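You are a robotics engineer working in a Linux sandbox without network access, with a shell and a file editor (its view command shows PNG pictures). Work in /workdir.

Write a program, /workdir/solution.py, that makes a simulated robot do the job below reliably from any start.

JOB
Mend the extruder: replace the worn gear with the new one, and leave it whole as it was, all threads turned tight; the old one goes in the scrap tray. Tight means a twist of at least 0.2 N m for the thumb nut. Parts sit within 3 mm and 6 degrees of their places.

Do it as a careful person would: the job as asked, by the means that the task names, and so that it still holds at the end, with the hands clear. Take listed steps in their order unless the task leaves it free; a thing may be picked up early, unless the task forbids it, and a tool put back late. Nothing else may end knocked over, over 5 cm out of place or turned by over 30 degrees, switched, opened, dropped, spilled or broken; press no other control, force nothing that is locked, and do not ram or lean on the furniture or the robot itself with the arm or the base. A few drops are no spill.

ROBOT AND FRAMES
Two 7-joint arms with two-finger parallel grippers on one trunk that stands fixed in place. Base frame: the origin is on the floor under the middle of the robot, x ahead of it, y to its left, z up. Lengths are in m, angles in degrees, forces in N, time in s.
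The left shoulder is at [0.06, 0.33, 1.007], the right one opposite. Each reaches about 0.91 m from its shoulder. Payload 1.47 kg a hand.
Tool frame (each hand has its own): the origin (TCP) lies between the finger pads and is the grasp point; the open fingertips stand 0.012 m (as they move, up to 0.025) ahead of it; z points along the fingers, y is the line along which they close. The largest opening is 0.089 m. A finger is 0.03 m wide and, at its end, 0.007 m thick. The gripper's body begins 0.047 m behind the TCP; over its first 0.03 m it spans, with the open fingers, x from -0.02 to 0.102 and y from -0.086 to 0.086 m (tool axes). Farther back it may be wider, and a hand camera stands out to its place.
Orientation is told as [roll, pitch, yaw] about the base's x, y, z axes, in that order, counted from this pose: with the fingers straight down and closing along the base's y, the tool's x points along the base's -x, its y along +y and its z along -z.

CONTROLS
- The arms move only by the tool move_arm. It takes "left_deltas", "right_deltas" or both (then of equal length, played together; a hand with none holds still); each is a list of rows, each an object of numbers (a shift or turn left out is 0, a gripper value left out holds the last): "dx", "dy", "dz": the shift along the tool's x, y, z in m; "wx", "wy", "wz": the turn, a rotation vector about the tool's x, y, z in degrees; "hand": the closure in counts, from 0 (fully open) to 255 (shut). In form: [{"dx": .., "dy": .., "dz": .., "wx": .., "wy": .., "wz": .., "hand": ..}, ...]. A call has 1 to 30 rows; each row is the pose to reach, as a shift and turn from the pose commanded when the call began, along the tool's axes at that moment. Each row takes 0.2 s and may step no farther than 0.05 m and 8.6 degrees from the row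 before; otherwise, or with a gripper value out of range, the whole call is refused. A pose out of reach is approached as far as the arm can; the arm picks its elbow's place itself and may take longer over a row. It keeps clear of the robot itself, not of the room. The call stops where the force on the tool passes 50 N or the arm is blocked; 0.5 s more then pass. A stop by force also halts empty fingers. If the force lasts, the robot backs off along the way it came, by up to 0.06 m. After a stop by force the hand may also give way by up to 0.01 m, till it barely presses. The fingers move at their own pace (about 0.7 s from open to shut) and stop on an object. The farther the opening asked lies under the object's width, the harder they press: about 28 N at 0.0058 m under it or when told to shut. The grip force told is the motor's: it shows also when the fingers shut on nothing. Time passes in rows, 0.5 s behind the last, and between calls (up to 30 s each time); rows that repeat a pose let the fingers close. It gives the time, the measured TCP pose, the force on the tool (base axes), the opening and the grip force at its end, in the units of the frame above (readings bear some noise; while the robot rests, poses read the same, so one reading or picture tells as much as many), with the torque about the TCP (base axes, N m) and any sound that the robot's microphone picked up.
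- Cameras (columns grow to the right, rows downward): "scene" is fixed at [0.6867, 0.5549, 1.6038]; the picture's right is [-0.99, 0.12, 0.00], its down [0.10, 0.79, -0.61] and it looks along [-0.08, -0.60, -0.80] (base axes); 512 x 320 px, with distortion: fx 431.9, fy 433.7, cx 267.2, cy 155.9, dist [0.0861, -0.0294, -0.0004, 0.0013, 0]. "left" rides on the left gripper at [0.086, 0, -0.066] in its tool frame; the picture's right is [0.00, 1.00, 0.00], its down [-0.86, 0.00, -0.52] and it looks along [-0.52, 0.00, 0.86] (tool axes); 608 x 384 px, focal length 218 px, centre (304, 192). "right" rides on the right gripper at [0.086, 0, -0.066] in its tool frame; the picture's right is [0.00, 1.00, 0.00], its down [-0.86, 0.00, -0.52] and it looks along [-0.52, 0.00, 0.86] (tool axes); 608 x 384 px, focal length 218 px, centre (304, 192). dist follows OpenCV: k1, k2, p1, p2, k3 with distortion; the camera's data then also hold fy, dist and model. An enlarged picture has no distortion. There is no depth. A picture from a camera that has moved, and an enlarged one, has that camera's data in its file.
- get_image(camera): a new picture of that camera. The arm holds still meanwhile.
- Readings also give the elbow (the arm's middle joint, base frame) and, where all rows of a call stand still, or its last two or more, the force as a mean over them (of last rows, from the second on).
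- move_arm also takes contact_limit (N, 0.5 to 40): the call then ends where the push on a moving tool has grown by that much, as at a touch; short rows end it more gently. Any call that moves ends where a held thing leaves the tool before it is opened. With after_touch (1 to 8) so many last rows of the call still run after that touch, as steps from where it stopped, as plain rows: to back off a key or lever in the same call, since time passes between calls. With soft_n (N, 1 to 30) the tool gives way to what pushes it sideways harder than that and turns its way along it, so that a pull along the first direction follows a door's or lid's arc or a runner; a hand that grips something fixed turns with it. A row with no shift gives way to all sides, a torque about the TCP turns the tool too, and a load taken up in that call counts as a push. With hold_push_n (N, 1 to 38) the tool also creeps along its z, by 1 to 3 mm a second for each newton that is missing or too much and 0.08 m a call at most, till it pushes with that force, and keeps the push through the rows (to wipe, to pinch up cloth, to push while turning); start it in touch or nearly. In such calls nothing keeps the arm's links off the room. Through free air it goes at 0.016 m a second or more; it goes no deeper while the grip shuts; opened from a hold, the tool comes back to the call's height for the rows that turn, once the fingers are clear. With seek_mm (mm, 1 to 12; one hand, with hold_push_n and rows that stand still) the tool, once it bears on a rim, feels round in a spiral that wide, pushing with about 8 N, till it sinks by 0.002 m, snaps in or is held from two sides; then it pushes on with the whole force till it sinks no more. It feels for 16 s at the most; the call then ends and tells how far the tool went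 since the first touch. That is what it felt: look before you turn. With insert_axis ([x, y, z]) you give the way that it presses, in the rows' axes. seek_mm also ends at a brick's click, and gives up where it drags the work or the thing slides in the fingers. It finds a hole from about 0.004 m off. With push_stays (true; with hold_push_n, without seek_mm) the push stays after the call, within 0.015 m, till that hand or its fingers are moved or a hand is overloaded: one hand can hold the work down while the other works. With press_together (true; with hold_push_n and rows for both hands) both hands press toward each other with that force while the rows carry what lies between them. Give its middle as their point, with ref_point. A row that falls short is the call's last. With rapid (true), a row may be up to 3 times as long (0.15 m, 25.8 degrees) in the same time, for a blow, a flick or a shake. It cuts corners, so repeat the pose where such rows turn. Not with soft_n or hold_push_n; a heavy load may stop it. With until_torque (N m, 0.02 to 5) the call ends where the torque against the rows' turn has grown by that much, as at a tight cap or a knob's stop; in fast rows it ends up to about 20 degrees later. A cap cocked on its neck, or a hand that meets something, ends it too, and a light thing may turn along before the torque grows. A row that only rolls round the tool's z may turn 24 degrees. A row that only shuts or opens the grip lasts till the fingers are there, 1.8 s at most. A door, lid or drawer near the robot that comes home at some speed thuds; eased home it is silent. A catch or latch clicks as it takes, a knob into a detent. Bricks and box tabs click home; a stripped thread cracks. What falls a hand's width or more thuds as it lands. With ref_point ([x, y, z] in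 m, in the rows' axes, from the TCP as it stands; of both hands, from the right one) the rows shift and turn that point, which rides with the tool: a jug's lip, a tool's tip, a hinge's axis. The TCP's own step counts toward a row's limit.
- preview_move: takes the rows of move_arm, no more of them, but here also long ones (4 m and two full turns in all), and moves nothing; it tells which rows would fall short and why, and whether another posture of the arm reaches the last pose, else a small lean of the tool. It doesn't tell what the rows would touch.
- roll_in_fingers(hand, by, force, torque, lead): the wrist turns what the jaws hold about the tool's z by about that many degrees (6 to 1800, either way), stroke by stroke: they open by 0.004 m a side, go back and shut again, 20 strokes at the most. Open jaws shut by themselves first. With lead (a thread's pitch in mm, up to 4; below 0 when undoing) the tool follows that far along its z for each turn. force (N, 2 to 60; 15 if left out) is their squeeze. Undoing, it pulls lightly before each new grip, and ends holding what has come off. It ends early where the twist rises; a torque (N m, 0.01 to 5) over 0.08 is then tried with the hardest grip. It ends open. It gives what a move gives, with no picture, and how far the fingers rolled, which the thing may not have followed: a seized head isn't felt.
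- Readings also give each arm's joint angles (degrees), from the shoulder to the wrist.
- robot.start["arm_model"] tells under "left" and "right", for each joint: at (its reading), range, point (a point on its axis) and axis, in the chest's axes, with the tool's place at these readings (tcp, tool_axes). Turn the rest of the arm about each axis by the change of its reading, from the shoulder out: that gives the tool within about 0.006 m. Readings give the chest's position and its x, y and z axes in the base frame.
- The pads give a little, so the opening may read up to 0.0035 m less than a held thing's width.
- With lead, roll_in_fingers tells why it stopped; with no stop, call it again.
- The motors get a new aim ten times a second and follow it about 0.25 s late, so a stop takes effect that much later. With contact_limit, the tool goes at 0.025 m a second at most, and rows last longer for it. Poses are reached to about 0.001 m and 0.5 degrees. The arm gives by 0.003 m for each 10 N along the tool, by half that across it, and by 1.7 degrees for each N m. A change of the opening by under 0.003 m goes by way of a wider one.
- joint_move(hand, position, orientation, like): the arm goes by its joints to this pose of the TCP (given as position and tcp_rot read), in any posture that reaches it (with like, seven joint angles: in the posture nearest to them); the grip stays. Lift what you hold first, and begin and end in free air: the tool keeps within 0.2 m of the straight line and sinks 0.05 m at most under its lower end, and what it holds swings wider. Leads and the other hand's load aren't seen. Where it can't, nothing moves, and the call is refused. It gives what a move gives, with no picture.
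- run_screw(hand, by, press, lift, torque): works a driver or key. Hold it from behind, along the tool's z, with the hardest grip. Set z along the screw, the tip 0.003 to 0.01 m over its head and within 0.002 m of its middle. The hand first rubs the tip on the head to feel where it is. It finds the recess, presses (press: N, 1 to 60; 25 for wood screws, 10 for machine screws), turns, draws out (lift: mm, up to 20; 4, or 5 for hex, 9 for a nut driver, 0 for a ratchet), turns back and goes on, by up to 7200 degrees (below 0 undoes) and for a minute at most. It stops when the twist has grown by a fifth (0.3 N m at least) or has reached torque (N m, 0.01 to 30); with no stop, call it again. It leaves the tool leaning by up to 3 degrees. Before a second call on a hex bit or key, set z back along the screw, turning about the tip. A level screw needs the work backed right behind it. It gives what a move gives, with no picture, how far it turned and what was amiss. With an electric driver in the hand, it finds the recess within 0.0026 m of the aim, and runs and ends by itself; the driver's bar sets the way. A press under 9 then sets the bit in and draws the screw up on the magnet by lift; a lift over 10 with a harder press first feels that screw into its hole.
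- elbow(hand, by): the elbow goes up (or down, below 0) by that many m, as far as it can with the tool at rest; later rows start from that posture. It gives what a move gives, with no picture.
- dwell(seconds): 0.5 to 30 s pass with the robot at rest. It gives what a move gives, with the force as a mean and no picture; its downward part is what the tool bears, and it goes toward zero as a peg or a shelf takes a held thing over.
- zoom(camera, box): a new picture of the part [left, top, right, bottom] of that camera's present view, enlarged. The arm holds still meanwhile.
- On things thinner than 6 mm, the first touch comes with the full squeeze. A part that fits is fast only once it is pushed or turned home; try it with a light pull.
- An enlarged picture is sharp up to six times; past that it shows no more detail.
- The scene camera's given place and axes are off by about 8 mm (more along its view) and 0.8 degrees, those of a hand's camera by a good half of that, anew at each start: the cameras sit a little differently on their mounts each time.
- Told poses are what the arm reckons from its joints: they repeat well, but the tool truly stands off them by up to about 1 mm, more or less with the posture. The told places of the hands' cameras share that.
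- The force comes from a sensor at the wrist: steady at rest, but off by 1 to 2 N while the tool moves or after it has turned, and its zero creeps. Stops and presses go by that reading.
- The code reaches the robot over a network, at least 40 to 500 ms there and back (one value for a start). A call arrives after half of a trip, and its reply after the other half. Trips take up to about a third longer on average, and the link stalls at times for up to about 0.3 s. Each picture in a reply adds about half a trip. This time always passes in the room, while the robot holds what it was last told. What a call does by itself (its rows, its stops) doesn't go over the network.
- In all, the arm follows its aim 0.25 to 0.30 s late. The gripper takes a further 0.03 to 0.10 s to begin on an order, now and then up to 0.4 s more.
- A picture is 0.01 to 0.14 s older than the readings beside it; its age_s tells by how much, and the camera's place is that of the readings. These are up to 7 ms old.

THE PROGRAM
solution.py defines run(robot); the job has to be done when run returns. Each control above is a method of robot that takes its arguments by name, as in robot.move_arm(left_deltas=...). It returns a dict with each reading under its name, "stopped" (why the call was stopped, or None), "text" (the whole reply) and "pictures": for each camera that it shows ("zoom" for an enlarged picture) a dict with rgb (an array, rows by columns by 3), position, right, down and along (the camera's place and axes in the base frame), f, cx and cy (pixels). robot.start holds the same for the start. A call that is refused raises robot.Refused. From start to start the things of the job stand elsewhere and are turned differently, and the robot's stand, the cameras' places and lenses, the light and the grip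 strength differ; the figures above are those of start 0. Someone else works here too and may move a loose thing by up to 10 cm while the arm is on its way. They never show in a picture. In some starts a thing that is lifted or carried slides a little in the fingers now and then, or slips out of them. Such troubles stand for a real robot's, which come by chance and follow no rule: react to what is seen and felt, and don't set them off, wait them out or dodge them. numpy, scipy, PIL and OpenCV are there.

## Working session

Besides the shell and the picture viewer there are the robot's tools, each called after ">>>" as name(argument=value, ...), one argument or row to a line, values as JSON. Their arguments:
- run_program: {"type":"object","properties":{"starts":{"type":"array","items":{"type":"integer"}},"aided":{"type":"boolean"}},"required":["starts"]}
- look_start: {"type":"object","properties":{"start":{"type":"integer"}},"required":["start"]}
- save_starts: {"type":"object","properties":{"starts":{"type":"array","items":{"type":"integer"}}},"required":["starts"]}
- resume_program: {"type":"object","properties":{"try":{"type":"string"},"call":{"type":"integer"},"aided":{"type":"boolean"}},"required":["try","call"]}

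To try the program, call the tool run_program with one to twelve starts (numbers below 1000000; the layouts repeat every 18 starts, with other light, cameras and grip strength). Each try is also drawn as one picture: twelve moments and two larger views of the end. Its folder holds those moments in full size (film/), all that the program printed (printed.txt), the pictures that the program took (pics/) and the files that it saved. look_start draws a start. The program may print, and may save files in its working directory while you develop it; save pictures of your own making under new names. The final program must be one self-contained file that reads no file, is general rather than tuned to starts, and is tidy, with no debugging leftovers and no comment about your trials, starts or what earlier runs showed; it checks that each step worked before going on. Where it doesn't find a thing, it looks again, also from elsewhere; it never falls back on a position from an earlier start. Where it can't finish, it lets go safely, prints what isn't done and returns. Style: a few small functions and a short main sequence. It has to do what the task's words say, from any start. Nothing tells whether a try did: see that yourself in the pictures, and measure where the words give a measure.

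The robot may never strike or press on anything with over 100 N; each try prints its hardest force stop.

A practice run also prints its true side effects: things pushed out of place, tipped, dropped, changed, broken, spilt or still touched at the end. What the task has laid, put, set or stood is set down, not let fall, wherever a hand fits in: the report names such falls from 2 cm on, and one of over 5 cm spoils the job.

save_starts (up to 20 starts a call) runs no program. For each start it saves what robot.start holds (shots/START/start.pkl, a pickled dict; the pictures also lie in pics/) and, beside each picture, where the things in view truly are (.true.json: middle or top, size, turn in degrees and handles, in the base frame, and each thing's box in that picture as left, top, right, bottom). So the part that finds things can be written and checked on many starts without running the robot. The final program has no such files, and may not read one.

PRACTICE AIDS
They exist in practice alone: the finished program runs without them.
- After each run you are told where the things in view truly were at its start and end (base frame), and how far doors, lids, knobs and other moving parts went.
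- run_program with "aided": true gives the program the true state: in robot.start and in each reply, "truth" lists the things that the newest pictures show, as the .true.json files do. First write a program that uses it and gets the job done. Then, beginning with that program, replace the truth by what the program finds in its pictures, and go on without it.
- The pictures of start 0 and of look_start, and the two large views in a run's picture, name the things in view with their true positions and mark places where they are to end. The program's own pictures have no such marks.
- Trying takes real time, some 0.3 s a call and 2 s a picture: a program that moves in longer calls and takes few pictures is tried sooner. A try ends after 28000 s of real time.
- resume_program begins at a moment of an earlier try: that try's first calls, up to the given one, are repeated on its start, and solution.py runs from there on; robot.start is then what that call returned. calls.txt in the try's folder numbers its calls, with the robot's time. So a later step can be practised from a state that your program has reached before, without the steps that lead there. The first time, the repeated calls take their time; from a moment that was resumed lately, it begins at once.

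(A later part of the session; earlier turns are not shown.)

```bash
cd /workdir/dev; cat head.py geo.py
```

```text
"""Mends the extruder: nut off, cover off, worn gear to the scrap tray, new gear on, cover on, nut tight.

One arm does the work. Things are spotted by colour and then measured by laying their edges on
enlarged pictures of the hand's camera, anew before every grasp and every fitting.
"""
from collections import deque

import cv2
import numpy as np
from scipy import ndimage
from scipy.spatial.transform import Rotation

MM = 0.001
UP = np.array([0.0, 0.0, 1.0])


# ---------------------------------------------------------------- poses (4 x 4 matrices)

def pose(position=(0, 0, 0), turn=(0, 0, 0)):
    """A pose from a position and a rotation vector in degrees."""
    T = np.eye(4)
    T[:3, :3] = Rotation.from_rotvec(turn, degrees=True).as_matrix()
    T[:3, 3] = position
    return T


def shifted(T, by):
    return pose(by) @ T


def backed(T, by):
    """A tool's pose drawn back along its fingers."""
    return T @ pose((0, 0, -by))


def spin(degrees):
    return pose(turn=(0, 0, degrees))


def leaning(degrees):
    """A turn about y. On the tool, one above 0 raises the camera's side."""
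    return pose(turn=(0, degrees, 0))


def lean_of(T):
    return np.degrees(np.arccos(np.clip(T[2, 2], -1, 1)))


def turn_of(T):
    return Rotation.from_matrix(T[:3, :3]).as_rotvec(degrees=True)


def angle_between(A, B):
    return np.linalg.norm(turn_of(inv(A) @ B))


def yaw_of(T):
    return np.degrees(np.arctan2(-T[0, 1], T[1, 1]))


def wrap(angle, period=360):
    return (angle + period / 2) % period - period / 2


def carry(T, points):
    return np.asarray(points, float) @ T[:3, :3].T + T[:3, 3]


inv = np.linalg.inv
FINGERS_DOWN = leaning(180)


def tool_pose(position, yaw):
    return pose(position, (0, 0, yaw)) @ FINGERS_DOWN


def straight_down(T):
    return tool_pose(T[:3, 3], yaw_of(T))


# ---------------------------------------------------------------- shapes, given in mm

class Prism:
    """A convex outline drawn out along z. A clear one hides nothing, a blank one shows no edges."""

    def __init__(self, outline, z0, z1, clear=False, blank=False):
        outline, n = np.array(outline, float) * MM, len(outline)
        low, high = (np.c_[outline, np.full(n, z * MM)] for z in (z0, z1))
        side = np.roll(low, -1, 0) - low
        outward = np.cross(side, UP) / np.linalg.norm(side, axis=1, keepdims=True)
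        self.normals = np.r_[outward, [-UP, UP]]
        self.offsets = np.r_[(outward * low).sum(1), -z0 * MM, z1 * MM]
        k = np.arange(n)
        self.starts = np.r_[low, high, low]
        self.spans = np.r_[side, side, high - low]
        self.faces = np.c_[np.r_[k, k, k], np.r_[[n] * n, [n + 1] * n, (k - 1) % n]]
        self.smooth = np.r_[[clear] * 2 * n, [clear or n > 8] * n]
        self.clear, self.blank = clear, blank

    def edges(self, eye, spacing):
        """Points on the edges that face the eye, and their directions."""
        facing = (self.normals @ eye > self.offsets)[self.faces].sum(1)
        shown = (facing == 1) | ((facing == 2) & ~self.smooth)
        starts, spans = self.starts[shown], self.spans[shown]
        lengths = np.linalg.norm(spans, axis=1)
        ends = np.cumsum(lengths)
        along = np.arange(spacing / 2, ends[-1], spacing)
        k = np.searchsorted(ends, along)
        part = 1 - (ends[k] - along) / lengths[k]
        return starts[k] + spans[k] * part[:, None], spans[k] / lengths[k, None]

    def distance(self, points):
        return (points @ self.normals.T - self.offsets).max(-1)

    def hides(self, eye, points):
        rate = (points - eye) @ self.normals.T + 1e-12
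        t = (self.offsets - 0.05 * MM - self.normals @ eye) / rate
        return np.where(rate < 0, t, 0).max(1) < np.where(rate > 0, t, 1).min(1)


def disc(radius, z0, z1, at=(0, 0), sides=32, **kind):
    a = np.arange(sides) * 2 * np.pi / sides
    return Prism(np.c_[np.cos(a), np.sin(a)] * radius + at, z0, z1, **kind)


def block(length, width, z0, z1, at=(0, 0), rounded=0, **kind):
    a = np.radians([90 * k + step for k in range(4) for step in ((0, 30, 60, 90) if rounded else (45,))])
    corners = np.repeat([(1, 1), (-1, 1), (-1, -1), (1, -1)], len(a) // 4, 0)
    outline = corners * (length / 2 - rounded, width / 2 - rounded) + np.c_[np.cos(a), np.sin(a)] * rounded
    return Prism(outline + at, z0, z1, **kind)


# ---------------------------------------------------------------- pictures

class View:
    """A picture with its camera's pose, and what is known to stand in the way in it."""

    def __init__(self, picture, correction=np.eye(4)):
        self.rgb, self.f = picture["rgb"], picture["f"]
        self.centre = np.array([picture["cx"], picture["cy"]]) - 0.5
        told = pose(picture["position"])
        axes = np.c_[picture["right"], picture["down"], picture["along"]]
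        told[:3, :3] = Rotation.from_matrix(axes).as_matrix()
        self.camera = told @ correction
        self.eye = self.camera[:3, 3]
        self.in_the_way, self.slopes = [], {}
        self.gain = np.ones(self.rgb.shape[:2] + (1,), np.float32)

    def pixels(self, points):
        p = (np.asarray(points) - self.eye) @ self.camera[:3, :3]
        return self.f * p[..., :2] / np.maximum(p[..., 2:], 1e-3) + self.centre

    def on_level(self, pixels, height):
        """Where the rays through these pixels meet the level plane of that height."""
        flat = (np.asarray(pixels, float) - self.centre) / self.f
        rays = np.concatenate([flat, np.ones_like(flat[..., :1])], -1) @ self.camera[:3, :3].T
        return self.eye + rays * (height - self.eye[2]) / rays[..., 2:]

    def pixel_size(self, point):
        return (point - self.eye) @ self.camera[:3, 2] / self.f

    def edges(self, shape, T, spacing=4):
        """The shape's visible edge points and directions, in its own frame."""
        eye = carry(inv(T), self.eye)
        spacing *= self.pixel_size(T[:3, 3])
        points, along = map(np.concatenate, zip(*(p.edges(eye, spacing) for p in shape if not p.blank)))
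        uv = self.pixels(carry(T, points))
        seen = ((uv > 3) & (uv < np.array(self.rgb.shape[1::-1]) - 4)).all(1)
        for other, place in [(shape, T)] + self.in_the_way:
            for prism in other:
                if not prism.clear:
                    seen &= ~prism.hides(carry(inv(place), self.eye), carry(inv(place) @ T, points))
        return points[seen], along[seen]

    def normals(self, points, along):
        t = self.pixels(points + 1e-4 * along) - self.pixels(points)
        return t[..., ::-1] * (1, -1) / (np.linalg.norm(t, axis=-1, keepdims=True) + 1e-9)

    def gradients(self, blur):
        if blur not in self.slopes:
            soft = cv2.GaussianBlur(np.log(self.rgb.astype(np.float32) + 25), (0, 0), 0.7)
            slopes = [np.gradient(soft, axis=k) * self.gain * 2.5 * blur for k in (1, 0)]
            self.slopes[blur] = [cv2.GaussianBlur(g, (0, 0), np.sqrt(blur ** 2 - 0.5)) for g in slopes]
        return self.slopes[blur]

    def bring_out_faint_edges(self, but=False):
        """For a clear thing: raises the contrast, and blanks the edges of what is known to lie behind it."""
        blank = np.zeros(self.rgb.shape[:2], bool) | but
        for shape, T in self.in_the_way:
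            u, v = self.pixels(carry(T, self.edges(shape, T, spacing=1)[0])).round().astype(int).T
            blank[v, u] = True
        self.gain = np.float32(2.5) * ~ndimage.binary_dilation(blank, iterations=4)[..., None]

    def hidden(self):
        """The pixels that the known things cover."""
        mask = np.zeros(self.rgb.shape[:2], np.uint8)
        for shape, T in self.in_the_way:
            for prism in shape:
                corners = np.clip(self.pixels(carry(T, prism.starts)), -5000, 5000)
                cv2.fillConvexPoly(mask, cv2.convexHull(corners.round().astype(np.int32)), 1)
        return ndimage.binary_dilation(mask, iterations=2)


def sample(image, uv):
    uv = uv.astype(np.float32)
    return cv2.remap(image, uv[..., 0], uv[..., 1], cv2.INTER_LINEAR)


def sharpness(gradients, uv, normals):
    """How clearly an edge runs across these normals at these pixels, from 0 to 1."""
    gx, gy = (sample(g, uv) for g in gradients)
    nx, ny = normals[..., :1].astype(np.float32), normals[..., 1:].astype(np.float32)
    across = np.linalg.norm(gx * nx + gy * ny, axis=-1)
    along = np.linalg.norm(gx * ny - gy * nx, axis=-1)
    step = np.maximum(across - along, 0)
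    return step / (step + 0.15)


def search(view, shape, T, shifts, blur):
    """The shift of T that lays the shape's edges best on the picture's: its score and the pose."""
    points, along = view.edges(shape, T, spacing=8)
    if len(points) < 10:
        return 0.0, T
    points, along = carry(T, points), along @ T[:3, :3].T
    uv = view.pixels(points + shifts[:, None])
    score = sharpness(view.gradients(blur), uv, view.normals(points, along)).mean(1)
    return score.max(), shifted(T, shifts[score.argmax()])


def refine(view, shape, T, freedom):
    """Draws a shape's edges onto the picture's. freedom: the likely error of T along (mm) and about
    (degrees) its own axes. Gives the pose and the share of the edges that were found."""
    start, gradients = T, view.gradients(1.0)
    scale = np.r_[[MM] * 3, [1] * 3] * freedom
    change, steps = np.zeros(6), np.arange(-12, 12.1, 0.5)
    moved = lambda c: start @ pose((c * scale)[:3], (c * scale)[3:])
    for width in (5, 4, 3, 2, 1.5, 1, 1, 0.8):
        points, along = view.edges(shape, T)
        if len(points) < 10:
            return start, 0.0
        uv = view.pixels(carry(T, points))
        normals = view.normals(carry(T, points), along @ T[:3, :3].T)
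        edge = sharpness(gradients, uv[:, None] + steps[:, None] * normals[:, None], normals[:, None])
        peak = (edge == ndimage.maximum_filter1d(edge, 5, axis=1)) * edge ** 2
        slope = np.stack([((view.pixels(carry(moved(change + 0.01 * e), points)) - uv) * normals).sum(1) * 100
                          for e in np.eye(6)], 1)
        step = np.zeros(6)
        for _ in range(4):
            pull = peak * np.exp(-0.5 * ((steps - (slope @ step)[:, None]) / width) ** 2)
            pull /= pull.sum(1, keepdims=True) + 0.04
            stiffness = slope.T * pull.sum(1) @ slope
            prior = 4 * width ** 2
            step = np.linalg.solve(stiffness + prior * np.eye(6), slope.T @ (pull @ steps) - prior * change)
        change = change + step
        T = moved(change)
    found = peak[:, np.abs(steps) <= 1.5].max(1) > 0.08
    counted = found | (sample(view.gain, uv[None])[0] > 0)
    unhidden = len(shape[0].edges(carry(inv(T), view.eye), 4 * view.pixel_size(T[:3, 3]))[0])
    return T, found.sum() / max(counted.sum(), 0.4 * unhidden)


def locate(view, shape, T, reach, depth, freedom, turns=(np.eye(4),)):
    """Searches round T, by reach on the level and by depth along the line of sight, in each of the turns."""
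    ray = T[:3, 3] - view.eye
    distance, pixel = np.linalg.norm(ray), view.pixel_size(T[:3, 3])
    radius = max(np.linalg.norm(prism.starts[:, :2], axis=1).max() for prism in shape)
    starts = [T @ turn for turn in turns]
    if shape[0].clear:
        view.bring_out_faint_edges()
    while True:
        blur = max(2.0, reach / pixel / 10)
        step = 1.5 * blur * pixel
        stride = step * distance / radius
        level = np.linspace(-reach, reach, 2 * int(np.ceil(reach / step)) + 1)
        deep = np.linspace(-depth, depth, 2 * int(np.ceil(depth / stride)) + 1)
        x, y, d = np.array(np.meshgrid(level, level, deep)).reshape(3, -1)
        shifts = np.c_[x, y, 0 * x] + d[:, None] * ray / distance
        starts = [best for _, best in sorted((search(view, shape, start, shifts, blur) for start in starts),
                                             key=lambda found: -found[0])[:3]]
        if blur == 2.0:
            return max((refine(view, shape, start, freedom) for start in starts), key=lambda found: found[1])
        reach, depth = 1.5 * step, min(depth, stride)
```

```bash
cd /workdir/dev; cat seeing.py
```

```text
# ---------------------------------------------------------------- the bench as a map

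USUAL_BENCH_HEIGHT, TRAY_FLOOR = 0.74, 0.004


def colours(rgb):
    """Masks of what the pixels show, with the light evened out on the green bench."""
    soft = cv2.GaussianBlur(rgb.astype(np.float32) + 1, (0, 0), 0.8)
    r, g, b = soft.transpose(2, 0, 1)
    greenish = (g > r) & (g > 1.08 * b) & (g > 0.57 * (r + b)) & (g < 0.8 * (r + b)) & (g > 50)
    if greenish.any():
        soft *= (115, 145, 110) / np.median(soft[greenish], 0)
    r, g, b = soft.transpose(2, 0, 1)
    masks = {"bench": (g > 1.12 * r) & (g > 1.12 * b) & (g < 1.6 * r) & (g < 1.7 * b) & (g > 50),
             "red": (r > 1.7 * g) & (r > 1.9 * b) & (r > 55),
             "blue": (b > 1.5 * r) & (b > 1.1 * g),
             "brass": (g > 1.9 * b) & (r > 0.95 * g) & (r < 1.7 * g) & (r > 45)}
    masks["dark"] = (soft.max(2) < 75) & ~np.any(list(masks.values()), 0)
    coloured = masks["bench"] | masks["red"] | masks["blue"] | ndimage.binary_dilation(masks["brass"], iterations=2)
    masks["other"] = ndimage.binary_opening(~coloured, iterations=2)
    return masks


def blobs(view, mask, height, smallest, largest):
    """The middles of the mask's patches whose area on that level lies within the bounds, largest first."""
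    contours, _ = cv2.findContours(mask.astype(np.uint8), cv2.RETR_LIST, cv2.CHAIN_APPROX_SIMPLE)
    found = []
    for contour in contours:
        outline = view.on_level(contour[:, 0], height)[:, :2].astype(np.float32)
        area = cv2.contourArea(cv2.convexHull(outline))
        if smallest < area < largest and cv2.contourArea(contour, oriented=True) < 0:
            found.append((area, np.r_[cv2.minAreaRect(outline)[0], height]))
    return [middle for _, middle in sorted(found, key=lambda blob: -blob[0])]


class Bench:
    """What lies where on the bench, seen from above."""
    CELL, CORNER, SIZE = 0.004, np.array([0.1, -0.6]), (250, 300)
    UNKNOWN, FREE, BLUE, RED = range(4)
    RIMS = {BLUE: 0.010, RED: 0.018}

    def __init__(self, height):
        self.height = height
        self.cells = self.CORNER + self.CELL * np.indices(self.SIZE).transpose(1, 2, 0)
        self.kind = np.zeros(self.SIZE, int)

    def update(self, view):
        """Takes in what a picture shows steeply enough from above. A tray shows at its foot and its rim alike."""
        masks = colours(view.rgb)
        kind = np.select([view.hidden(), masks["bench"], masks["blue"], masks["red"]],
                         [-1, self.FREE, self.BLUE, self.RED], self.UNKNOWN)
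        level = lambda up: np.dstack([self.cells, np.full(self.SIZE, self.height + up)])
        shown = lambda up: ndimage.map_coordinates(kind, view.pixels(level(up)).T[::-1], order=0, cval=-1).T
        seen = shown(0)
        for tray, rim in self.RIMS.items():
            seen[(seen == tray) & (shown(rim) == self.FREE)] = self.FREE
        near = np.linalg.norm(level(0) - view.eye, axis=2) < 1.7 * (view.eye[2] - self.height)
        self.kind = np.where((seen >= 0) & near, seen, self.kind)

    def top(self):
        """The cells within the bench's outline."""
        corners = np.argwhere(self.kind == self.FREE)[:, ::-1].astype(np.int32)
        mask = np.zeros(self.SIZE, np.uint8)
        return (cv2.fillConvexPoly(mask, cv2.convexHull(corners), 1) if len(corners) else mask) > 0

    def low(self, extruder):
        """The cells where a loose part may lie."""
        return self.top() & (self.relief(extruder) < 0.04)

    def relief(self, extruder):
        """How high things may stand. Whatever is wide and no tray rises, at the back, like the leaning leaflet."""
        grown = lambda mask, by: ndimage.distance_transform_edt(~mask) * self.CELL <= by
        wide = lambda mask, half: grown(~grown(~mask, half), half)
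        back = self.cells[..., 0] > extruder[0] - 0.06
        strange = (self.kind == self.UNKNOWN) & (self.away(extruder) > 0.08) & (back | self.top())
        strange = wide(strange, 0.025) | wide((self.kind == self.BLUE) | strange, 0.06)
        heights = 0.02 * strange + 1.4 * self.CELL * ndimage.distance_transform_edt(strange)
        heights = np.minimum(heights, np.where(back, 0.28, 0.045))
        for tray, rim in self.RIMS.items():
            outside = wide(self.kind != tray, 0.02)
            heights = np.maximum(heights, ~outside * np.where(grown(outside, 0.008), rim, TRAY_FLOOR))
        return ndimage.grey_dilation(heights, 3)

    def read(self, layer, points):
        index = np.rint((np.asarray(points)[..., :2] - self.CORNER) / self.CELL).astype(int)
        return layer[tuple(np.moveaxis(np.clip(index, 0, np.array(self.SIZE) - 1), -1, 0))]

    def shows(self, kind, middle, radius):
        """Whether the bench is of that kind all round a point."""
        return np.mean(self.kind[self.away(middle) < radius] == kind) > 0.8

    def near_tray(self, point):
        return np.isin(self.kind[self.away(point) < 0.025], (self.BLUE, self.RED)).any()

    def away(self, point):
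        return np.linalg.norm(self.cells - point[:2], axis=2)

    def room(self):
        """For each cell, how far the bare bench goes round it."""
        return ndimage.distance_transform_edt(self.kind == self.FREE) * self.CELL
```

```bash
cd /workdir/dev; cat hand.py
```

```text
# ---------------------------------------------------------------- a hand

class Trouble(Exception):
    """A step did not go as it should."""


FULL_GAP, WRIST, OUT_OF_REACH = 0.0888, (0, 0, -0.247), "out of reach"
MOUNT = pose((0.086, 0, -0.066)) @ leaning(-31.15) @ spin(90)
ACROSS = pose(turn=(90, 0, 0))


def fingertip(gap):
    """How far ahead of the TCP the fingertips stand; they swing on an arc."""
    return np.sqrt(0.055 ** 2 - (gap / 2 - 0.009) ** 2) - 0.0298


def fingers(gap):
    """The fingers and their links, in the tool's frame turned by ACROSS."""
    half, tip = gap / 2 / MM, fingertip(gap) / MM
    shape = [block(76, 40, -50, 50, at=(0, -62), blank=True)]
    for side in (-1, 1):
        layer = lambda a, b: sorted((side * (half + a), side * (half + b)))
        shape += [block(29.5, 38, *layer(0.05, 2.4), at=(0, tip - 19.95), rounded=3.6),
                  block(28.85, 38, *layer(2.4, 7.6), at=(0, tip - 17.9), rounded=2.7),
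                  block(28, 55, *layer(7.7, 16), at=(0, tip - 42), blank=True),
                  block(30, 45, *layer(1, 42), at=(0, tip - 60), blank=True)]
    return shape


def hand_outline(gap):
    """Points on slices through the hand and on its camera's line of sight, in the tool's frame."""
    half, tip = gap / 2 / MM, fingertip(gap) / MM
    finger = [(-15, 15, half, half + thick, tip - back)
              for thick, back in ((7.5, 0), (13, 11), (13, 26), (17, 42), (32, 58))]
    body = [(-23, 23, 5, 50, -47), (-8, 8, 58, half + 48, -52), (-8, 8, 58, half + 40, -68)]
    body += [(x, x, 5, 52, -z) for z in range(62, 190, 15) for x in (-20 - z / 10, 20 + z / 10)]
    camera = [(75, 102, 5, 15, -65), (110, 110, 5, 15, -85), (45, 72, 5, 5, -95)]
    back = [(-56, -40, 5, 16, z) for z in (-83, -100, -118)]
    row = lambda a, b: np.linspace(a, b, int(np.ceil((b - a) / 9)) + 1)
    points = [(x, side * y, z) for x0, x1, y0, y1, z in finger + body + camera + back
              for x in row(x0, x1) for y in row(y0, y1) for side in (-1, 1)]
    return MM * np.array(points + [(86 * k, 0, 15 - 81 * k) for k in np.arange(0.3, 0.9, 0.07)])


class Hand:
    """One arm, moved by poses in the base frame."""

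    def __init__(self, robot, side):
        self.robot, self.side = robot, side
        self.mirror = 1 if side == "left" else -1
        self.shoulder = np.add(robot.start["chest position"], robot.start["arm_model"][side]["point"][0])
        self.correction, self.bias = np.eye(4), np.zeros(3)
        self.read(robot.start)
        self.aim = self.at

    def read(self, reply):
        value = lambda name: np.array(reply[f"{self.side}_{name}"])
        turn = Rotation.from_euler("xyz", value("tcp_rot"), degrees=True).as_rotvec(degrees=True)
        self.at = pose(value("position") + self.bias, turn) @ FINGERS_DOWN
        self.gap, self.force, self.moment = value("finger_gap"), value("contact_force"), value("moment")
        self.wrist_flipped = abs(value("joint angles")[4]) > 90 and value("joint angles")[5] < 0

    def bearing(self, position):
        return np.degrees(np.arctan2(*(position - self.shoulder)[1::-1]))

    def heading(self, T):
        """The tool's yaw, counted from the arm's line. The wrist has its stop at 0 and 360."""
        return (yaw_of(T @ FINGERS_DOWN) - self.bearing(T[:3, 3])) % 360

    def headed(self, position, heading):
        return tool_pose(position, self.bearing(np.array(position)) + heading)

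    def overreach(self, T):
        """By how much the arm would have to be longer for this pose."""
        wrist = carry(T, WRIST) - self.shoulder
        along = wrist @ T[:3, 2]
        return max(0.0, np.hypot(np.sqrt(wrist @ wrist - along ** 2) - 0.076, along) - 0.642)

    def splay(self, T):
        """By how many degrees the tool would point farther outward than the forearm, so that the wrist flips."""
        wrist = (carry(T, WRIST) - self.shoulder) * (1, 1, 0)
        reach = np.linalg.norm(wrist)
        return max(0.0, np.degrees(np.arctan2(T[:3, 2] @ wrist / reach, -T[2, 2])) - 140 * (reach - 0.3))

    def drawn_in(self, T):
        inward = (self.shoulder - T[:3, 3]) * (1, 1, 0)
        while self.overreach(T) > 0:
            T = shifted(T, 0.002 * inward / np.linalg.norm(inward))
        return T

    def unfold(self, goal):
        """Goes there by the joints, into the posture with the elbow up and the wrist the right way round."""
        like = [-self.mirror * self.bearing(goal[:3, 3]), 0, 0, 110, 0, 70, self.mirror * (self.heading(goal) - 180)]
        orientation = Rotation.from_matrix((goal @ FINGERS_DOWN)[:3, :3]).as_euler("xyz", degrees=True)
        self.read(self.robot.joint_move(hand=self.side, position=goal[:3, 3].tolist(),
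                                        orientation=orientation.tolist(), like=[float(v) for v in like]))
        self.aim = self.at

    def play(self, steps, gap=None, **options):
        """Plays rows of (shift, turn) from the present aim. Gives why they were cut short, if they were."""
        rows = [dict(zip(("dx", "dy", "dz", "wx", "wy", "wz"), map(float, np.r_[step]))) for step in steps]
        if gap is not None:
            rows[0]["hand"] = int(np.clip(round(255 * (1 - gap / FULL_GAP)), 0, 255))
        reply = self.robot.move_arm(**{f"{self.side}_deltas": rows}, **options)
        self.read(reply)
        cut_short = reply["stopped"] or (OUT_OF_REACH if OUT_OF_REACH in reply["text"] else None)
        self.aim = self.at if cut_short else self.aim @ pose(*steps[-1])
        return cut_short

    def path(self, start, goal, step):
        swing = self.heading(goal) - self.heading(start) + wrap(self.bearing(goal[:3, 3]) - self.bearing(start[:3, 3]))
        lean, shift = turn_of(inv(start) @ spin(-swing) @ goal), goal[:3, 3] - start[:3, 3]
        n = int(max(np.linalg.norm(shift) / step, (abs(swing) + np.linalg.norm(lean)) / 8)) + 1
        return [pose(start[:3, 3] + t * shift, (0, 0, t * swing)) @ pose(turn=turn_of(start)) @ pose(turn=t * lean)
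                for t in np.arange(1, n + 1) / n]

    def route(self, start, goal, step):
        """A path that swings far only with the fingers straight down."""
        stops = [start, goal]
        if abs(self.heading(goal) - self.heading(start)) > 60:
            stops[1:1] = [straight_down(T) for T in stops if lean_of(T) < 175]
        return [T for a, b in zip(stops, stops[1:]) for T in self.path(a, b, step)]

    def follow(self, goals, step=0.04, gap=None, **options):
        poses = [T for a, b in zip([self.aim] + goals, goals) for T in self.path(a, b, step)]
        for k in range(0, len(poses), 24):
            relative = [inv(self.aim) @ T for T in poses[k:k + 24]]
            cut_short = self.play([(T[:3, 3], turn_of(T)) for T in relative], gap, **options)
            if cut_short:
                return cut_short
        return None

    def move(self, *goals, **options):
        """A move through free air."""
        cut_short = self.follow(list(goals), **options)
        if cut_short:
            raise Trouble(f"a move was cut short ({cut_short})")

    def rise(self, by, **options):
        self.move(shifted(self.aim, by * UP), **options)

    def feel(self, goal, force):
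        """Goes slowly, and stops at a touch. Gives why it stopped, if it did."""
        return self.follow([goal], step=0.005 if force > 6 else 0.003, contact_limit=force)

    def lower(self, by, force):
        return self.feel(shifted(self.aim, -by * UP), force)

    def grip(self, gap):
        self.play([((0, 0, 0), (0, 0, 0))] * 2, gap)

    def grips(self, width):
        return -3.5 * MM < self.gap - width < 6 * MM

    def roll(self, degrees, advance=0.0, pace=20, **options):
        """Rolls about the tool's z, clockwise seen from behind, and advances along it."""
        n = min(30, int(np.ceil(abs(degrees) / pace)))
        steps = [((0, 0, advance * k / n), (0, 0, degrees * k / n)) for k in range(1, n + 1)]
        return self.play(steps, **options)

    def view(self, picture):
        """The readings are brought in line with the camera's pose, so that seeing and moving agree."""
        view = View(picture, self.correction)
        tool = view.camera @ inv(MOUNT @ self.correction)
        self.bias = self.bias + (tool - self.at)[:3, 3]
        self.at, self.aim = tool, shifted(self.aim, (tool - self.aim)[:3, 3] / 2)
        view.in_the_way = [(fingers(self.gap), tool @ ACROSS)]
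        return view

    def look(self):
        return self.view(self.robot.get_image(camera=self.side)["pictures"][self.side])

    def look_at(self, point, radius):
        """An enlarged picture of a ball round that point."""
        lens = self.robot.start["pictures"][self.side]
        size = np.array(lens["rgb"].shape[1::-1])
        x, y, depth = carry(inv(self.at @ MOUNT @ self.correction), point)
        box = size * np.clip(2 * lens["f"] * radius / max(depth, MM) / size[1], 1 / 6, 1)
        corner = np.clip(lens["f"] * np.array([x, y]) / max(depth, MM) + size / 2 - box / 2, 0, size - box)
        reply = self.robot.zoom(camera=self.side, box=[int(v) for v in np.r_[corner, corner + box]])
        return self.view(reply["pictures"]["zoom"])

    def calibrate(self):
        """Finds how the camera sits on its mount from where it sees the fingers."""
        self.correction = np.eye(4)
        view = self.look_at(carry(self.at, (0, 0, 0.008)), 0.04)
        shape, told = view.in_the_way.pop()
        seen, share = locate(view, shape, told, 0.014, 0.014, (4, 4, 4, 0.2, 0.3, 0.05))
        self.correction = inv(view.camera) @ told @ inv(seen) @ view.camera
        return share > 0.6
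```

```bash
cd /workdir/dev; head -c 29000 job.py
```

```text
# ---------------------------------------------------------------- the things

STUD, DOWEL, IDLER = (-24, 17), (24, -17), (18.6, 2)
EXTRUDER = [block(110, 100, -60, -48, rounded=1.5), block(42, 42, -48, -5.5, rounded=5, blank=True),
            block(67.8, 51.9, -5.5, 0, rounded=1.5), disc(2.4, 0, 15),
            disc(5.9, 0, 22, STUD), disc(2.8, 22, 33.5, STUD),
            disc(6, 0, 22, DOWEL), disc(3.1, 22, 26.6, DOWEL), disc(1.6, 29.9, 30, DOWEL),
            disc(6.3, 0, 8.2, IDLER), disc(2.7, 8.2, 8.21, IDLER),
            block(8, 11, 0, 7.5, (11, 20.9)), block(8, 11, 0, 7.5, (11, -20.9))]
NUT = [disc(13, -2, 7, sides=12), disc(7, -7, -2), disc(3.3, 7, 7.01), disc(3.3, -7.01, -7)]
COVER = [block(68, 52, -4, 4, clear=True), disc(3.5, -4, 4, STUD, clear=True), disc(3.5, -4, 4, DOWEL, clear=True)]
GEAR = [disc(9, 0, 9.4), disc(8.4, 9.4, 10), disc(10, -10, 0), disc(2.75, 10, 10.01), disc(2.75, -10.01, -10)]
BANDED_GEAR = GEAR + [disc(10.1, -7.6, -3.6)]

COVER_CORE = MM * np.array([(x, y, 0) for x in range(-30, 31, 5) for y in range(-22, 24, 5)])

PLATE_HEIGHT, TRAVEL_HEIGHT, HOVER = 0.060, 0.15, 0.044
LEANS, END_LEAN = (-35, 45), -52
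SEEN = 0.5


class Thing:
    """period: the turn after which it looks the same (0: round). at: its pose, None while it is lost."""

    def __init__(self, name, shape, radius, period):
        self.name, self.shape, self.radius, self.period = name, shape, radius * MM, period
        self.at = None

    def turns(self, within=180, step=5):
        half = min(self.period / 2, within)
        return [spin(a) for a in np.arange(-half, half + 1, step)]


class Part(Thing):
    """Measures in mm. tints: the colours that tell it on the bench and on the extruder. holds: where on its axis
    the pads take it, upright and upside down. bite: how far the fingertips go past that. seat: its middle on the
    extruder. entry: how far over that it is clear of the pins. tilts: the ways it may lie, the likeliest first."""

    def __init__(self, name, shape, tints, radius, period, width, holds, bite, seat, entry, tilts):
        super().__init__(name, shape, radius, period)
        self.tints, self.tilts, self.holds = tints, tilts, np.array(holds) * MM
        self.width, self.opening, self.bite, self.entry = width * MM, (width + 14) * MM, bite * MM, entry * MM
        self.seat, self.seated = pose(np.array(seat) * MM), False
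        self.yaws = (0, 180) if period == 180 else range(0, 360, 10)
        self.corners = np.concatenate([prism.starts for prism in shape])
        self.turnings = 0

    def rests(self, tilts, last):
        """Groups of turns that lay it at these tilts, to every side. The last known turn joins those near it."""
        for tilt in tilts:
            step = 15 if 30 < tilt < 150 else 45
            for sides in np.arange(0, 360, step).reshape(-1, 4) if tilt % 180 else [[0]]:
                turns = [spin(a) @ leaning(tilt) @ spin(-a) @ turn for a in sides for turn in self.turns(10, 10)]
                yield turns + [last] * any(turn[:, 2] @ last[:, 2] > 0.97 for turn in turns)


def gear(name, shape, tints):
    return Part(name, shape, tints, radius=13, period=0, width=18, holds=(5, -5), bite=4,
                seat=(0, 0, 10), entry=18, tilts=[(0, 180), (95,), (40, 140), (20, 65, 120)])


# ---------------------------------------------------------------- seeing them

class Cell:
    """The bench, the things on it, and the hand that works there."""

    def __init__(self, robot):
        self.robot, self.bench = robot, Bench(USUAL_BENCH_HEIGHT)
        self.extruder = Thing("extruder", EXTRUDER, radius=50, period=360)
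        self.nut = Part("thumb nut", NUT, ("brass", "brass"), radius=15, period=30, width=25.5, holds=(2.5, 2.5),
                        bite=6.5, seat=(*STUD, 37), entry=6, tilts=[(0, 180), (90,), (40, 140)])
        self.cover = Part("cover", COVER, None, radius=40, period=180, width=52, holds=(0, 0), bite=3,
                          seat=(0, 0, 26), entry=14, tilts=[(0, 180, 15, 165), (30, 150), (90,)])
        self.worn_gear = gear("worn gear", BANDED_GEAR, ("other", "blue"))
        self.new_gear = gear("new gear", GEAR, ("brass", "brass"))
        self.parts = [self.nut, self.cover, self.worn_gear, self.new_gear]
        self.hand = self.held = self.in_hand = self.middle = None
        self.headings, self.bumps = deque((40, 130, 180, 230, 320)), []

    def known(self, but=None):
        """The shapes and poses of the things whose place is known."""
        if self.held:
            self.held.at = self.hand.at @ self.in_hand
        return [(t.shape, t.at) for t in self.parts + [self.extruder] if t.at is not None and t is not but]

    def clearance(self, points, but):
        """How far points are from the known things but one, as far as that is little."""
        clear = np.full(points.shape[:-1], 0.02)
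        for shape, T in self.known(but):
            local, corners = carry(inv(T), points), np.concatenate([prism.starts for prism in shape])
            near = ((local > corners.min(0) - 0.02) & (local < corners.max(0) + 0.02)).all(-1)
            clear[near] = np.min([clear[near]] + [prism.distance(local[near]) for prism in shape], 0)
        return clear

    def seat(self, part):
        return self.extruder.at @ part.seat

    def note(self, part, at):
        """Notes where a part lies by itself, and whether that is on its pins."""
        off, level = at[:3, 3] - self.seat(part)[:3, 3], lean_of(at) < 8
        part.at = pose(at[:3, 3], (0, 0, yaw_of(at))) if level else at
        part.seated = level and np.linalg.norm(off[:2]) < 0.004 and off[2] < part.entry + MM

    def place_extruder(self, at):
        """What sits on the extruder moves with it."""
        for part in self.parts:
            if part.seated:
                part.at = at @ (part.seat if part.at is None else inv(self.extruder.at) @ part.at)
        self.extruder.at, self.middle = at, at[:3, 3]

    def close_up(self, thing, guess, reach):
        view = self.hand.look_at(guess[:3, 3], thing.radius + reach)
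        view.in_the_way += self.known(but=thing)
        return view

    def measure(self, thing, guess, reach, depth, turns):
        """The thing's pose near a guess, standing level, and the share of its edges that show there."""
        freedom = (2, 2, 2 * bool(depth), 0, 0, 2 * bool(thing.period))
        return locate(self.close_up(thing, guess, reach), thing.shape, guess, reach, depth, freedom, turns)

    def doubt(self, part, at, view):
        """Grows as a part at this pose would float, or be sunk into something, by more than the view can tell."""
        corners, distance = carry(at, part.corners), np.linalg.norm(at[:3, 3] - view.eye)
        height = corners[:, 2].min() - self.bench.height
        if part is self.cover:
            pierced = np.sum(self.clearance(carry(at, COVER_CORE), part) < 0)
            return 0.05 * max(0, pierced - 2) + 15 * max(0, -height / distance - 0.015)
        floors = (0, TRAY_FLOOR) if self.bench.near_tray(at[:3, 3]) else (0,)
        unrest = min(abs(min(self.clearance(corners, part).min(), height - floor)) for floor in floors)
        slack = 0.03 if part is self.nut and abs(at[2, 2]) < 0.9 else 0.007
        return 15 * max(0, unrest / distance - slack)

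    def recognise(self, part, guess, reach, depth):
        """The pose of a loose part near a guess, whichever way up it lies, and how well it suits the picture.
        The pose that explains the most edges wins; the way it was last seen to lie has a head start."""
        view, level = self.close_up(part, guess, reach), pose(guess[:3, 3], (0, 0, yaw_of(guess)))
        freedom, best = (2, 2, 2, 1.5, 1.5, 2 * bool(part.period)), (-np.inf, guess, 0)
        others = [p.at[:3, 3] for p in self.parts if p is not part and p.at is not None and p.tints]
        for tilts in part.tilts:
            for turns in part.rests(tilts, inv(level) @ guess):
                at, share = locate(view, part.shape, level, reach, depth, freedom, turns)
                length = len(view.edges(part.shape, at, 1)[0]) * view.pixel_size(at[:3, 3]) / (7 * part.width)
                doubt, as_before = self.doubt(part, at, view), part.at is not None and at[:, 2] @ guess[:, 2] > 0.9
                merit = (share - 0.2) * length - doubt + 0.2 * (as_before and part is not self.cover)
                if merit > best[0] and all(np.linalg.norm(p - at[:3, 3]) > 0.012 for p in others):
                    best = (merit, at, share - doubt)
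            if best[2] > (0.8 if part is self.cover else 0.65):
                break
        _, at, share = best
        sunk, ray = max(0, self.bench.height - carry(at, part.corners)[:, 2].min()), view.eye - at[:3, 3]
        return shifted(at, ray * sunk / ray[2]), share

    def sight(self, part, reach=0.008):
        """Measures a part that lies near where it was last seen."""
        at, share = (self.measure(part, part.at, reach, 0.006, part.turns(15)) if part.seated
                     else self.recognise(part, part.at, reach, 0.008))
        if share < SEEN:
            part.at, part.seated = None, False
            self.headings.rotate(-1)
            raise Trouble(f"the {part.name} is not where it should be")
        self.note(part, at)

    def sight_extruder(self):
        at, share = self.measure(self.extruder, self.extruder.at, 0.008, 0, self.extruder.turns(10))
        if share < SEEN:
            self.find_extruder()
            raise Trouble("the extruder was not where it should be")
        self.place_extruder(at)

    def check_grip(self):
        part = self.held
        if part and not self.hand.grips(part.width):
            self.held, part.at, part.seated = None, None, False
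            raise Trouble(f"the {part.name} has slipped out of the fingers")

    def sight_held(self):
        """Measures how the part lies in the fingers, where it may slide and tip. Gives whether it was seen;
        the cover can't be seen edge on."""
        self.check_grip()
        part, guess, pivot = self.held, self.hand.at @ self.in_hand, inv(self.in_hand)[:3, 1]
        if part is self.cover and abs((inv(self.in_hand) @ MOUNT)[2, 3]) < 0.04:
            return False
        yaws = part.turns(10 * (part is self.nut), 10)
        turns = [pose(turn=pivot * a) @ yaw for a in range(-12, 13, 6) for yaw in yaws]
        freedom = (2, 1, 2, 0, 1.5, 0) if part is self.cover else (2, 2, 2, 1.5, 1.5, 2 * bool(part.period))
        T, share = locate(self.close_up(part, guess, 0.006), part.shape, guess, 0.005, 0.008, freedom, turns)
        if share > SEEN:
            self.in_hand = inv(self.hand.at) @ T
        return share > SEEN

    # ------------------------------------------------------------ searching

    def chart(self):
        view = self.hand.look()
        view.in_the_way += self.known()
        self.bench.update(view)
        return view

    def overviews(self):
        """Wide pictures of the bench from one side after the other."""
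        for _ in range(len(self.headings)):
            above = np.r_[self.middle[:2], self.bench.height + 0.25]
            goal = self.hand.headed(above, self.hand.mirror * self.headings[0])
            self.travel(self.hand.drawn_in(goal), None if self.held else FULL_GAP)
            yield self.chart()
            self.headings.rotate(-1)

    def dark_base(self, view):
        """The middle of the dark patch that has most of the bench and its trays round it."""
        a = np.radians(np.arange(0, 360, 10))
        ring = 0.09 * np.c_[np.cos(a), np.sin(a), 0 * a]
        bare = lambda p: np.mean(self.bench.read(self.bench.kind, p + ring) != Bench.UNKNOWN)
        patches = blobs(view, colours(view.rgb)["dark"] & ~view.hidden(), self.bench.height + 0.012, 0.006, 0.025)
        return max((p for p in patches if bare(p) > 0.5), key=bare, default=None)

    def find_extruder(self):
        for view in self.overviews():
            view.in_the_way = view.in_the_way[:1]
            base = self.dark_base(view)
            if base is not None:
                guess = pose(np.r_[base[:2], self.bench.height + PLATE_HEIGHT])
                depth = 0.015 if self.extruder.at is None else 0
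                at, share = self.measure(self.extruder, guess, 0.02, depth, self.extruder.turns())
                if share > SEEN:
                    self.place_extruder(at)
                    return self.chart()
        raise Trouble("the extruder is nowhere to be seen")

    def search_area(self):
        return self.bench.low(self.middle) & (self.bench.away(self.hand.shoulder) < 0.85)

    def cover_guesses(self, view):
        """Where the clear cover might lie: where a wide picture shows something like its outline, or on its seat."""
        bench, masks, cover = self.bench, colours(view.rgb), self.cover
        view.bring_out_faint_edges(but=masks["red"] | masks["blue"] | masks["dark"] | view.hidden())
        view.in_the_way = []
        middle = pose(np.r_[self.middle[:2], bench.height + 0.004])
        shifts = bench.cells[self.search_area() & (bench.away(self.middle) < 0.3)] - self.middle[:2]
        found = [search(view, cover.shape[:1], middle @ turn, np.c_[shifts, 0 * shifts[:, 0]], 2.0)
                 for turn in cover.turns()]
        return [T for _, T in sorted(found, key=lambda f: -f[0])[:2]] + [self.seat(cover)]

    def guesses(self, part, wide):
        """Where a part might lie: at small patches of its tint on the bench, or on the extruder low down or on top."""
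        bench, area, low = self.bench, (part.width + 0.004) ** 2, self.search_area()
        patches = blobs(wide, colours(wide.rgb)[part.tints[0]] & ~wide.hidden(), bench.height + 0.012, area / 8, 4 * area)
        yield from [pose(p) for p in patches if bench.read(low, p)][:6]
        close = self.hand.look_at(self.middle - 0.02 * UP, 0.08)
        close.in_the_way += [(shape, T) for shape, T in self.known() if shape not in (EXTRUDER, COVER)]
        mask = ndimage.binary_closing(colours(close.rgb)[part.tints[1]], iterations=2) & ~close.hidden()
        for height, within in ((0.085, 0.05), (0.02, 0.1)):
            patches = blobs(close, mask, bench.height + height, area / 40, 4 * area)
            yield from [pose(p) for p in patches if np.linalg.norm((p - self.middle)[:2]) < within][:3]

    def find(self, part):
        """Looks for a part that is lost."""
        if part.at is not None:
            return
        part.turnings = 0
        for view in self.overviews():
            best = (None, SEEN + (0.1 if part.tints else 0.2))
            for guess in self.guesses(part, view) if part.tints else self.cover_guesses(view):
                best = max(best, self.recognise(part, guess, 0.016, 0.02), key=lambda found: found[1])
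                if best[1] > 0.8:
                    break
            if best[0] is not None:
                return self.note(part, best[0])
        raise Trouble(f"the {part.name} is nowhere to be seen")

    def find_tray(self):
        """The middle of the scrap tray."""
        for view in self.overviews():
            red = ndimage.binary_closing(colours(view.rgb)["red"], iterations=2)
            for middle in blobs(view, red, self.bench.height + 0.015, 0.007, 0.012):
                return middle
        raise Trouble("the scrap tray is nowhere to be seen")

    # ------------------------------------------------------------ choosing ways

    def intrusion(self, points, part, margin, headroom=0.0):
        """For each set of points: how deep they lie in the bench's things, or near the known ones but this part."""
        bench = self.bench
        sunk = bench.read(bench.relief(self.middle), points) + bench.height + headroom - points[..., 2]
        clear = self.clearance(points, part)
        return np.maximum([sunk, margin - clear, 8 * (MM - clear)], 0).sum(0).sum(-1) / MM

    def costs(self, tools, part, gap=None):
        """For each pose of the tool at a part: how far it is from being in reach, clear of things and untried."""
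        hand, tools = self.hand, np.array(tools)
        outline = hand_outline(part.opening if gap is None else gap)
        cost = self.intrusion(np.array([carry(T, outline) for T in tools]), part, 0.005)
        cost += [0.3 * lean_of(T @ FINGERS_DOWN) + 10 * hand.overreach(T) / MM + 4 * hand.splay(T)
                 + 5 * max(abs(hand.heading(T) - 180) - 155, 0) for T in tools]
        for bump in self.bumps:
            off = inv(bump) @ tools
            alike = 1.0 * (abs(off[:, 1, 1]) > 0.9) + (off[:, 2, 2] > 0.99) + (abs(off[:, 0, 3]) < 0.005)
            cost += 20 * alike * (np.linalg.norm(off[:, :3, 3], axis=1) < 0.05)
        return cost

    def best(self, tools, part, heading=None, flaws=0, gap=None):
        """The tool's pose of the least cost. A hand that is already there likes to stay turned as it is."""
        hand = self.hand
        heading, weight = (hand.heading(hand.aim), 0.01) if heading is None else (heading, 10)
        habit = [weight * abs(hand.heading(T) - heading)
                 - 20 * (np.linalg.norm((T - hand.aim)[:3, 3]) < 0.06 and angle_between(T, hand.aim) < 25) for T in tools]
        return tools[int(np.argmin(self.costs(tools, part, gap) + flaws + habit))]

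    def raised(self, T, height=TRAVEL_HEIGHT):
        return self.hand.drawn_in(shifted(T, max(0, self.bench.height + height - T[2, 3]) * UP))

    def high_road(self, goal):
        hand = self.hand
        start = self.raised(hand.aim)
        return [start] + [hand.drawn_in(T) for T in hand.route(start, self.raised(goal), 0.04)]

    def low_road(self, goal):
        """A way that keeps the held part no higher than it has to be, so that it would not fall far."""
        hand, lifts = self.hand, np.arange(0, TRAVEL_HEIGHT, 0.006)
        path = [hand.aim] + hand.route(hand.aim, goal, 0.015)
        outline = np.r_[hand_outline(hand.gap), carry(self.in_hand, self.held.corners[::3])]
        points = np.array([carry(T, outline) - lifts[:, None, None] * T[:3, 2] for T in path])
        intrusion = self.intrusion(points, self.held, margin=0.012, headroom=0.022)
        blocked = intrusion > intrusion[:, -1:] + 1
        needed = ndimage.maximum_filter1d((blocked * (lifts + lifts[1])).max(1), 3)
        return [hand.drawn_in(backed(T, by)) for T, by in zip(path, needed)]

    def travel(self, goal, gap=None):
        """Over everything, and carefully down to the goal. An arm that has got tangled is unfolded anew."""
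        hand, step = self.hand, 0.025 if self.held else 0.04
        way = self.low_road(goal) if self.held else self.high_road(goal)
        cut_short = gap is not None and hand.follow(way[:1], step) or hand.follow(way, step, gap)
        if cut_short == OUT_OF_REACH or not cut_short and hand.wrist_flipped:
            hand.follow([self.raised(hand.aim, 0.22)], step)
            hand.unfold(self.raised(straight_down(goal), 0.22))
            cut_short = hand.follow(way[-1:], step, gap)
        cut_short = cut_short or way[-1][2, 3] > goal[2, 3] + MM and hand.feel(goal, 8)
        self.check_grip()
        if cut_short:
            self.bumps.append(goal)
            raise Trouble(f"the hand did not get there ({cut_short})")

    def free_spots(self, part, count):
        """The handiest places of bare bench for a part, well apart from each other and from where the hand failed."""
        bench, spots = self.bench, []
        taken = [(p.at, p.radius) for p in self.parts if p is not part and p.at is not None]
        room = np.min([bench.room(), bench.away(self.middle) - 0.07]
                      + [bench.away(T[:3, 3]) - radius for T, radius in taken + [(T, 0) for T in self.bumps]], 0)
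        cost, reach = bench.away(self.middle) + 5 * np.maximum(part.radius + 0.035 - room, 0), bench.away(self.hand.shoulder)
        usable = (room > part.radius + 0.01) & (reach > 0.3) & (reach < 0.67)
        if not usable.any():
            raise Trouble(f"there is no room for the {part.name}")
        while usable.any() and len(spots) < count:
            spots.append(bench.cells[usable][cost[usable].argmin()])
            usable &= bench.away(spots[-1]) > 0.04
        return spots


# ---------------------------------------------------------------- handling parts

def righting_lean(part, in_hand):
    """The lean of the tool that brings a held part into the most upright of its rests that the hand can manage.
    A part tips the last few degrees by itself, but the cover has to be stood true on its end."""
    slant = np.degrees(np.arctan2(in_hand[0, 2], -in_hand[2, 2]))
    for tilt in (0, 90, -90, 180) if abs(in_hand[1, 2]) < 0.7 else ():
        lean = wrap(slant - tilt)
        if part.period == 180 and abs(tilt) == 90:
            if END_LEAN <= lean <= LEANS[1] + 5:
                return lean
        elif LEANS[0] - 20 <= lean <= LEANS[1] + 20:
            return np.clip(lean, *LEANS)
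    return 0


def nestle(part, in_hand, leans):
    """Moves a part between the pads till the fingers stay off its floor at each of these leans."""
    for lean in 3 * leans:
        down = leaning(-lean)[:3, 2]
        lowest = (fingertip(part.width) - 0.0036) * down[2] + 0.0112 * abs(down[0]) + 0.0036
        sunk, way = lowest + MM - (carry(in_hand, part.corners) @ down).max(), down * (2, 0, 1)
        in_hand = shifted(in_hand, max(sunk, 0) * way / (way @ down))
    return in_hand


def grasp_of(cell, part, heading=None):
    """The best pose of the tool to grip a part from above, in tight places with the fingers' edges or very tips.
    A part that has tipped over is gripped so that it can be set down a quarter turn nearer to upright, and that
    counts for more with each try; where its sides are not free, a gear is gripped by its ends.
    The more the hand slants to the cover, the nearer to its end it grips it."""
    at, tools, flaws = part.at, [], []
    lying = part is not cell.cover and 20 < lean_of(at) < 160
    yaw = np.degrees(np.arctan2(at[1, 2], at[0, 2])) if lying else yaw_of(at)
    yaws = range(0, 360, 180 if part is cell.nut else 90) if lying else part.yaws
    hold, pads = part.holds[int(lean_of(at) > 135)] * UP, (fingertip(part.width) - part.bite) * UP
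    ways = [(0, 0, 0)] if part.seated else ([(lean, 0, 0) for lean in (0, -10, 10, -20, 20, 30, *LEANS)]
                                            + [(0, x, z) for x in (-9, 0, 9) for z in (0, 4)]
                                            + [(lean, 0.35 * lean, 0) for lean in (-20, 20)])
    for lean, x, z in ways:
        for turn in yaws:
            in_hand = inv(tool_pose(at[:3, 3], yaw + turn) @ leaning(lean)) @ at
            later = righting_lean(part, in_hand)
            if part is cell.cover:
                hold = (-0.035 * in_hand[2, 0] * abs(in_hand[2, 0]), 0, 0)
            in_hand = shifted(in_hand, pads + MM * np.array([x, 0, z]) - carry(in_hand, hold) * (1, 0, 1))
            in_hand = nestle(part, in_hand, (lean, later))
            tools.append(at @ inv(in_hand))
            flaws.append(0.7 * (1 + part.turnings) * lean_of(FINGERS_DOWN @ leaning(later) @ in_hand)
                         + 4 * carry(in_hand, hold)[2] / MM + 1.5 * abs(x) + max(0, -20 - lean))
    return cell.best(tools, part, heading, flaws)


def hover(cell, part, heading=None):
    """Brings the open fingers over a part, turned as they are to grip it, and measures it from there."""
    cell.find(part)
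    grasp = grasp_of(cell, part, heading)
    for _ in range(3):
        cell.travel(cell.hand.drawn_in(backed(grasp, HOVER)), part.opening)
        if part.seated:
            cell.sight_extruder()
        cell.sight(part, 0.003 if part.seated else 0.008)
        grasp = grasp_of(cell, part)
        if angle_between(grasp, cell.hand.aim) < 25:
            return grasp
    raise Trouble(f"the {part.name} looks different each time")


def drag_out(cell, part):
    """Draws a part into the open with the shut fingers' tips pressed on its top."""
    hand, corners = cell.hand, carry(part.at, part.corners)
    top = np.r_[part.at[:2, 3], corners[:, 2].max()]
    halo = corners + 0.5 * (corners - top) * (1, 1, 0) + 0.003 * UP
    ways = np.array([0.03 * spin(a)[:3, 0] for a in range(0, 360, 20)])
    way = ways[np.argmin(sum(cell.intrusion(halo + k * ways[:, None], part, 0) for k in (0.3, 0.6, 1, 1.5)))]
    tools = [shifted(tool_pose(top, yaw) @ leaning(lean) @ pose(-fingertip(0) * UP), 0.25 * lean * MM * UP)
             for yaw in range(0, 360, 20) for lean in (0, 20)]
    cell.travel(shifted(cell.best(tools, part, gap=0), 0.015 * UP), 0)
    if hand.lower(0.025, 3):
        hand.rise(-0.001)
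        hand.follow([shifted(hand.aim, way)], step=0.003)
    hand.rise(0.03, step=0.015)
    part.at = None
    cell.bumps.clear()


def approach(cell, part, heading=None):
    """Brings the open fingers down round a part. One that they have twice failed to get round is moved first."""
    hand, grasp = cell.hand, hover(cell, part, heading)
    if not part.seated and sum(np.linalg.norm((bump - grasp)[:2, 3]) < 0.04 for bump in cell.bumps) >= 2:
        drag_out(cell, part)
        grasp = hover(cell, part, heading)
    if hand.feel(backed(grasp, 0.025), 5) or hand.feel(grasp, 5):
        if np.linalg.norm((hand.at - grasp)[:3, 3]) > (0.004 if part.seated else 0.006):
            cell.bumps.append(grasp)
            raise Trouble(f"the fingers met something at the {part.name}")


def close_on(cell, part):
    cell.hand.grip(0)
    if not cell.hand.grips(part.width):
        cell.hand.grip(part.opening)
        cell.bumps.append(cell.hand.aim)
        raise Trouble(f"the fingers did not close on the {part.name}")


def lift(cell, part):
    """Lifts the gripped part, clear of its pins if it is on them. The pads have squared and centred it."""
    cell.held, cell.in_hand = part, inv(cell.hand.at) @ part.at
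    cell.in_hand[1, 3] = 0
    if part is cell.cover:
        y = cell.in_hand[:3, 1]
        cell.in_hand[:3, :3] = pose(turn=np.degrees(np.cross(y, (0, np.sign(y[1]), 0))))[:3, :3] @ cell.in_hand[:3, :3]
    stuck = cell.hand.feel(backed(cell.hand.aim, part.entry + 0.004), 5)
    cell.check_grip()
    if stuck:
        let_go(cell)
        raise Trouble(f"the {part.name} did not come away")
    part.seated = False
    cell.sight_held()


def take(cell, part):
    if cell.held is not part:
        approach(cell, part)
        close_on(cell, part)
        lift(cell, part)


def take_square(cell, part):
    """Takes a part upright in the middle of the fingers, by way of the bench where it can't be had so at once."""
    take(cell, part)
    if lean_of(cell.in_hand @ FINGERS_DOWN) > 12 or abs(cell.in_hand[0, 3]) > 0.006:
        lay_aside(cell, part)
        take(cell, part)


def release(cell):
    """Notes that the held part now stands by itself."""
    part, cell.held = cell.held, None
    cell.note(part, cell.hand.at @ cell.in_hand)


def let_go(cell):
    cell.hand.grip(cell.held.opening)
    release(cell)
    cell.hand.rise(0.03, step=0.015)


def placing(cell, spots, floor):
    """The best pose of the tool to set the held part down on one of the spots.
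    A part that is not upright then is laid so that the hand can lean over it for the next quarter turn."""
    part, tool = cell.held, leaning(righting_lean(cell.held, cell.in_hand)) @ pose(-cell.in_hand[:3, 3])
    rest = FINGERS_DOWN @ tool @ cell.in_hand
    height = floor - carry(rest, part.corners)[:, 2].min()
    places = [cell.hand.headed(np.r_[spot[:2], height], a) for spot in spots for a in range(0, 360, 15)]
    flaws = np.arange(len(spots)).repeat(24).astype(float)
    if lean_of(rest) > 45:
        onward = spin(90 * (abs(rest[1, 2]) > 0.7)) @ leaning(LEANS[int(rest[1, 2] - rest[0, 2] < 0.5)])
        flaws += cell.costs([backed(T @ onward, 0.025) for T in places], part)
    return cell.best([T @ tool for T in places], part, flaws=flaws)


def grip_anew(cell):
    """Swings the open fingers round the top of the cover, which stands on its end, for its second quarter turn."""
    hand, cover = cell.hand, cell.cover
    hand.grip(cover.opening)
    release(cell)
    hand.move(grasp_of(cell, cover, hand.heading(hand.aim)))
    close_on(cell, cover)
    lift(cell, cover)


def set_down(cell, spots, floor, kind):
    """Stands the held part on one of the spots, feeling for the floor there."""
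    part, hand = cell.held, cell.hand
    goal = placing(cell, spots, floor)
    spot = (goal @ cell.in_hand)[:3, 3]
    cell.travel(shifted(goal, 0.025 * UP))
    cell.chart()
    if not cell.bench.shows(kind, spot, part.radius + 0.01):
        raise Trouble(f"the place for the {part.name} has changed")
    cell.sight_held()
    goal = placing(cell, [spot], floor)
    touched = hand.feel(shifted(goal, 0.008 * UP), 3) or hand.lower(0.014, 3)
    cell.check_grip()
    if not touched or hand.at[2, 3] - goal[2, 3] > 0.007:
        cell.bumps.append(goal)
        raise Trouble(f"the {part.name} did not come to stand")
    if part is cell.cover and abs((han
```

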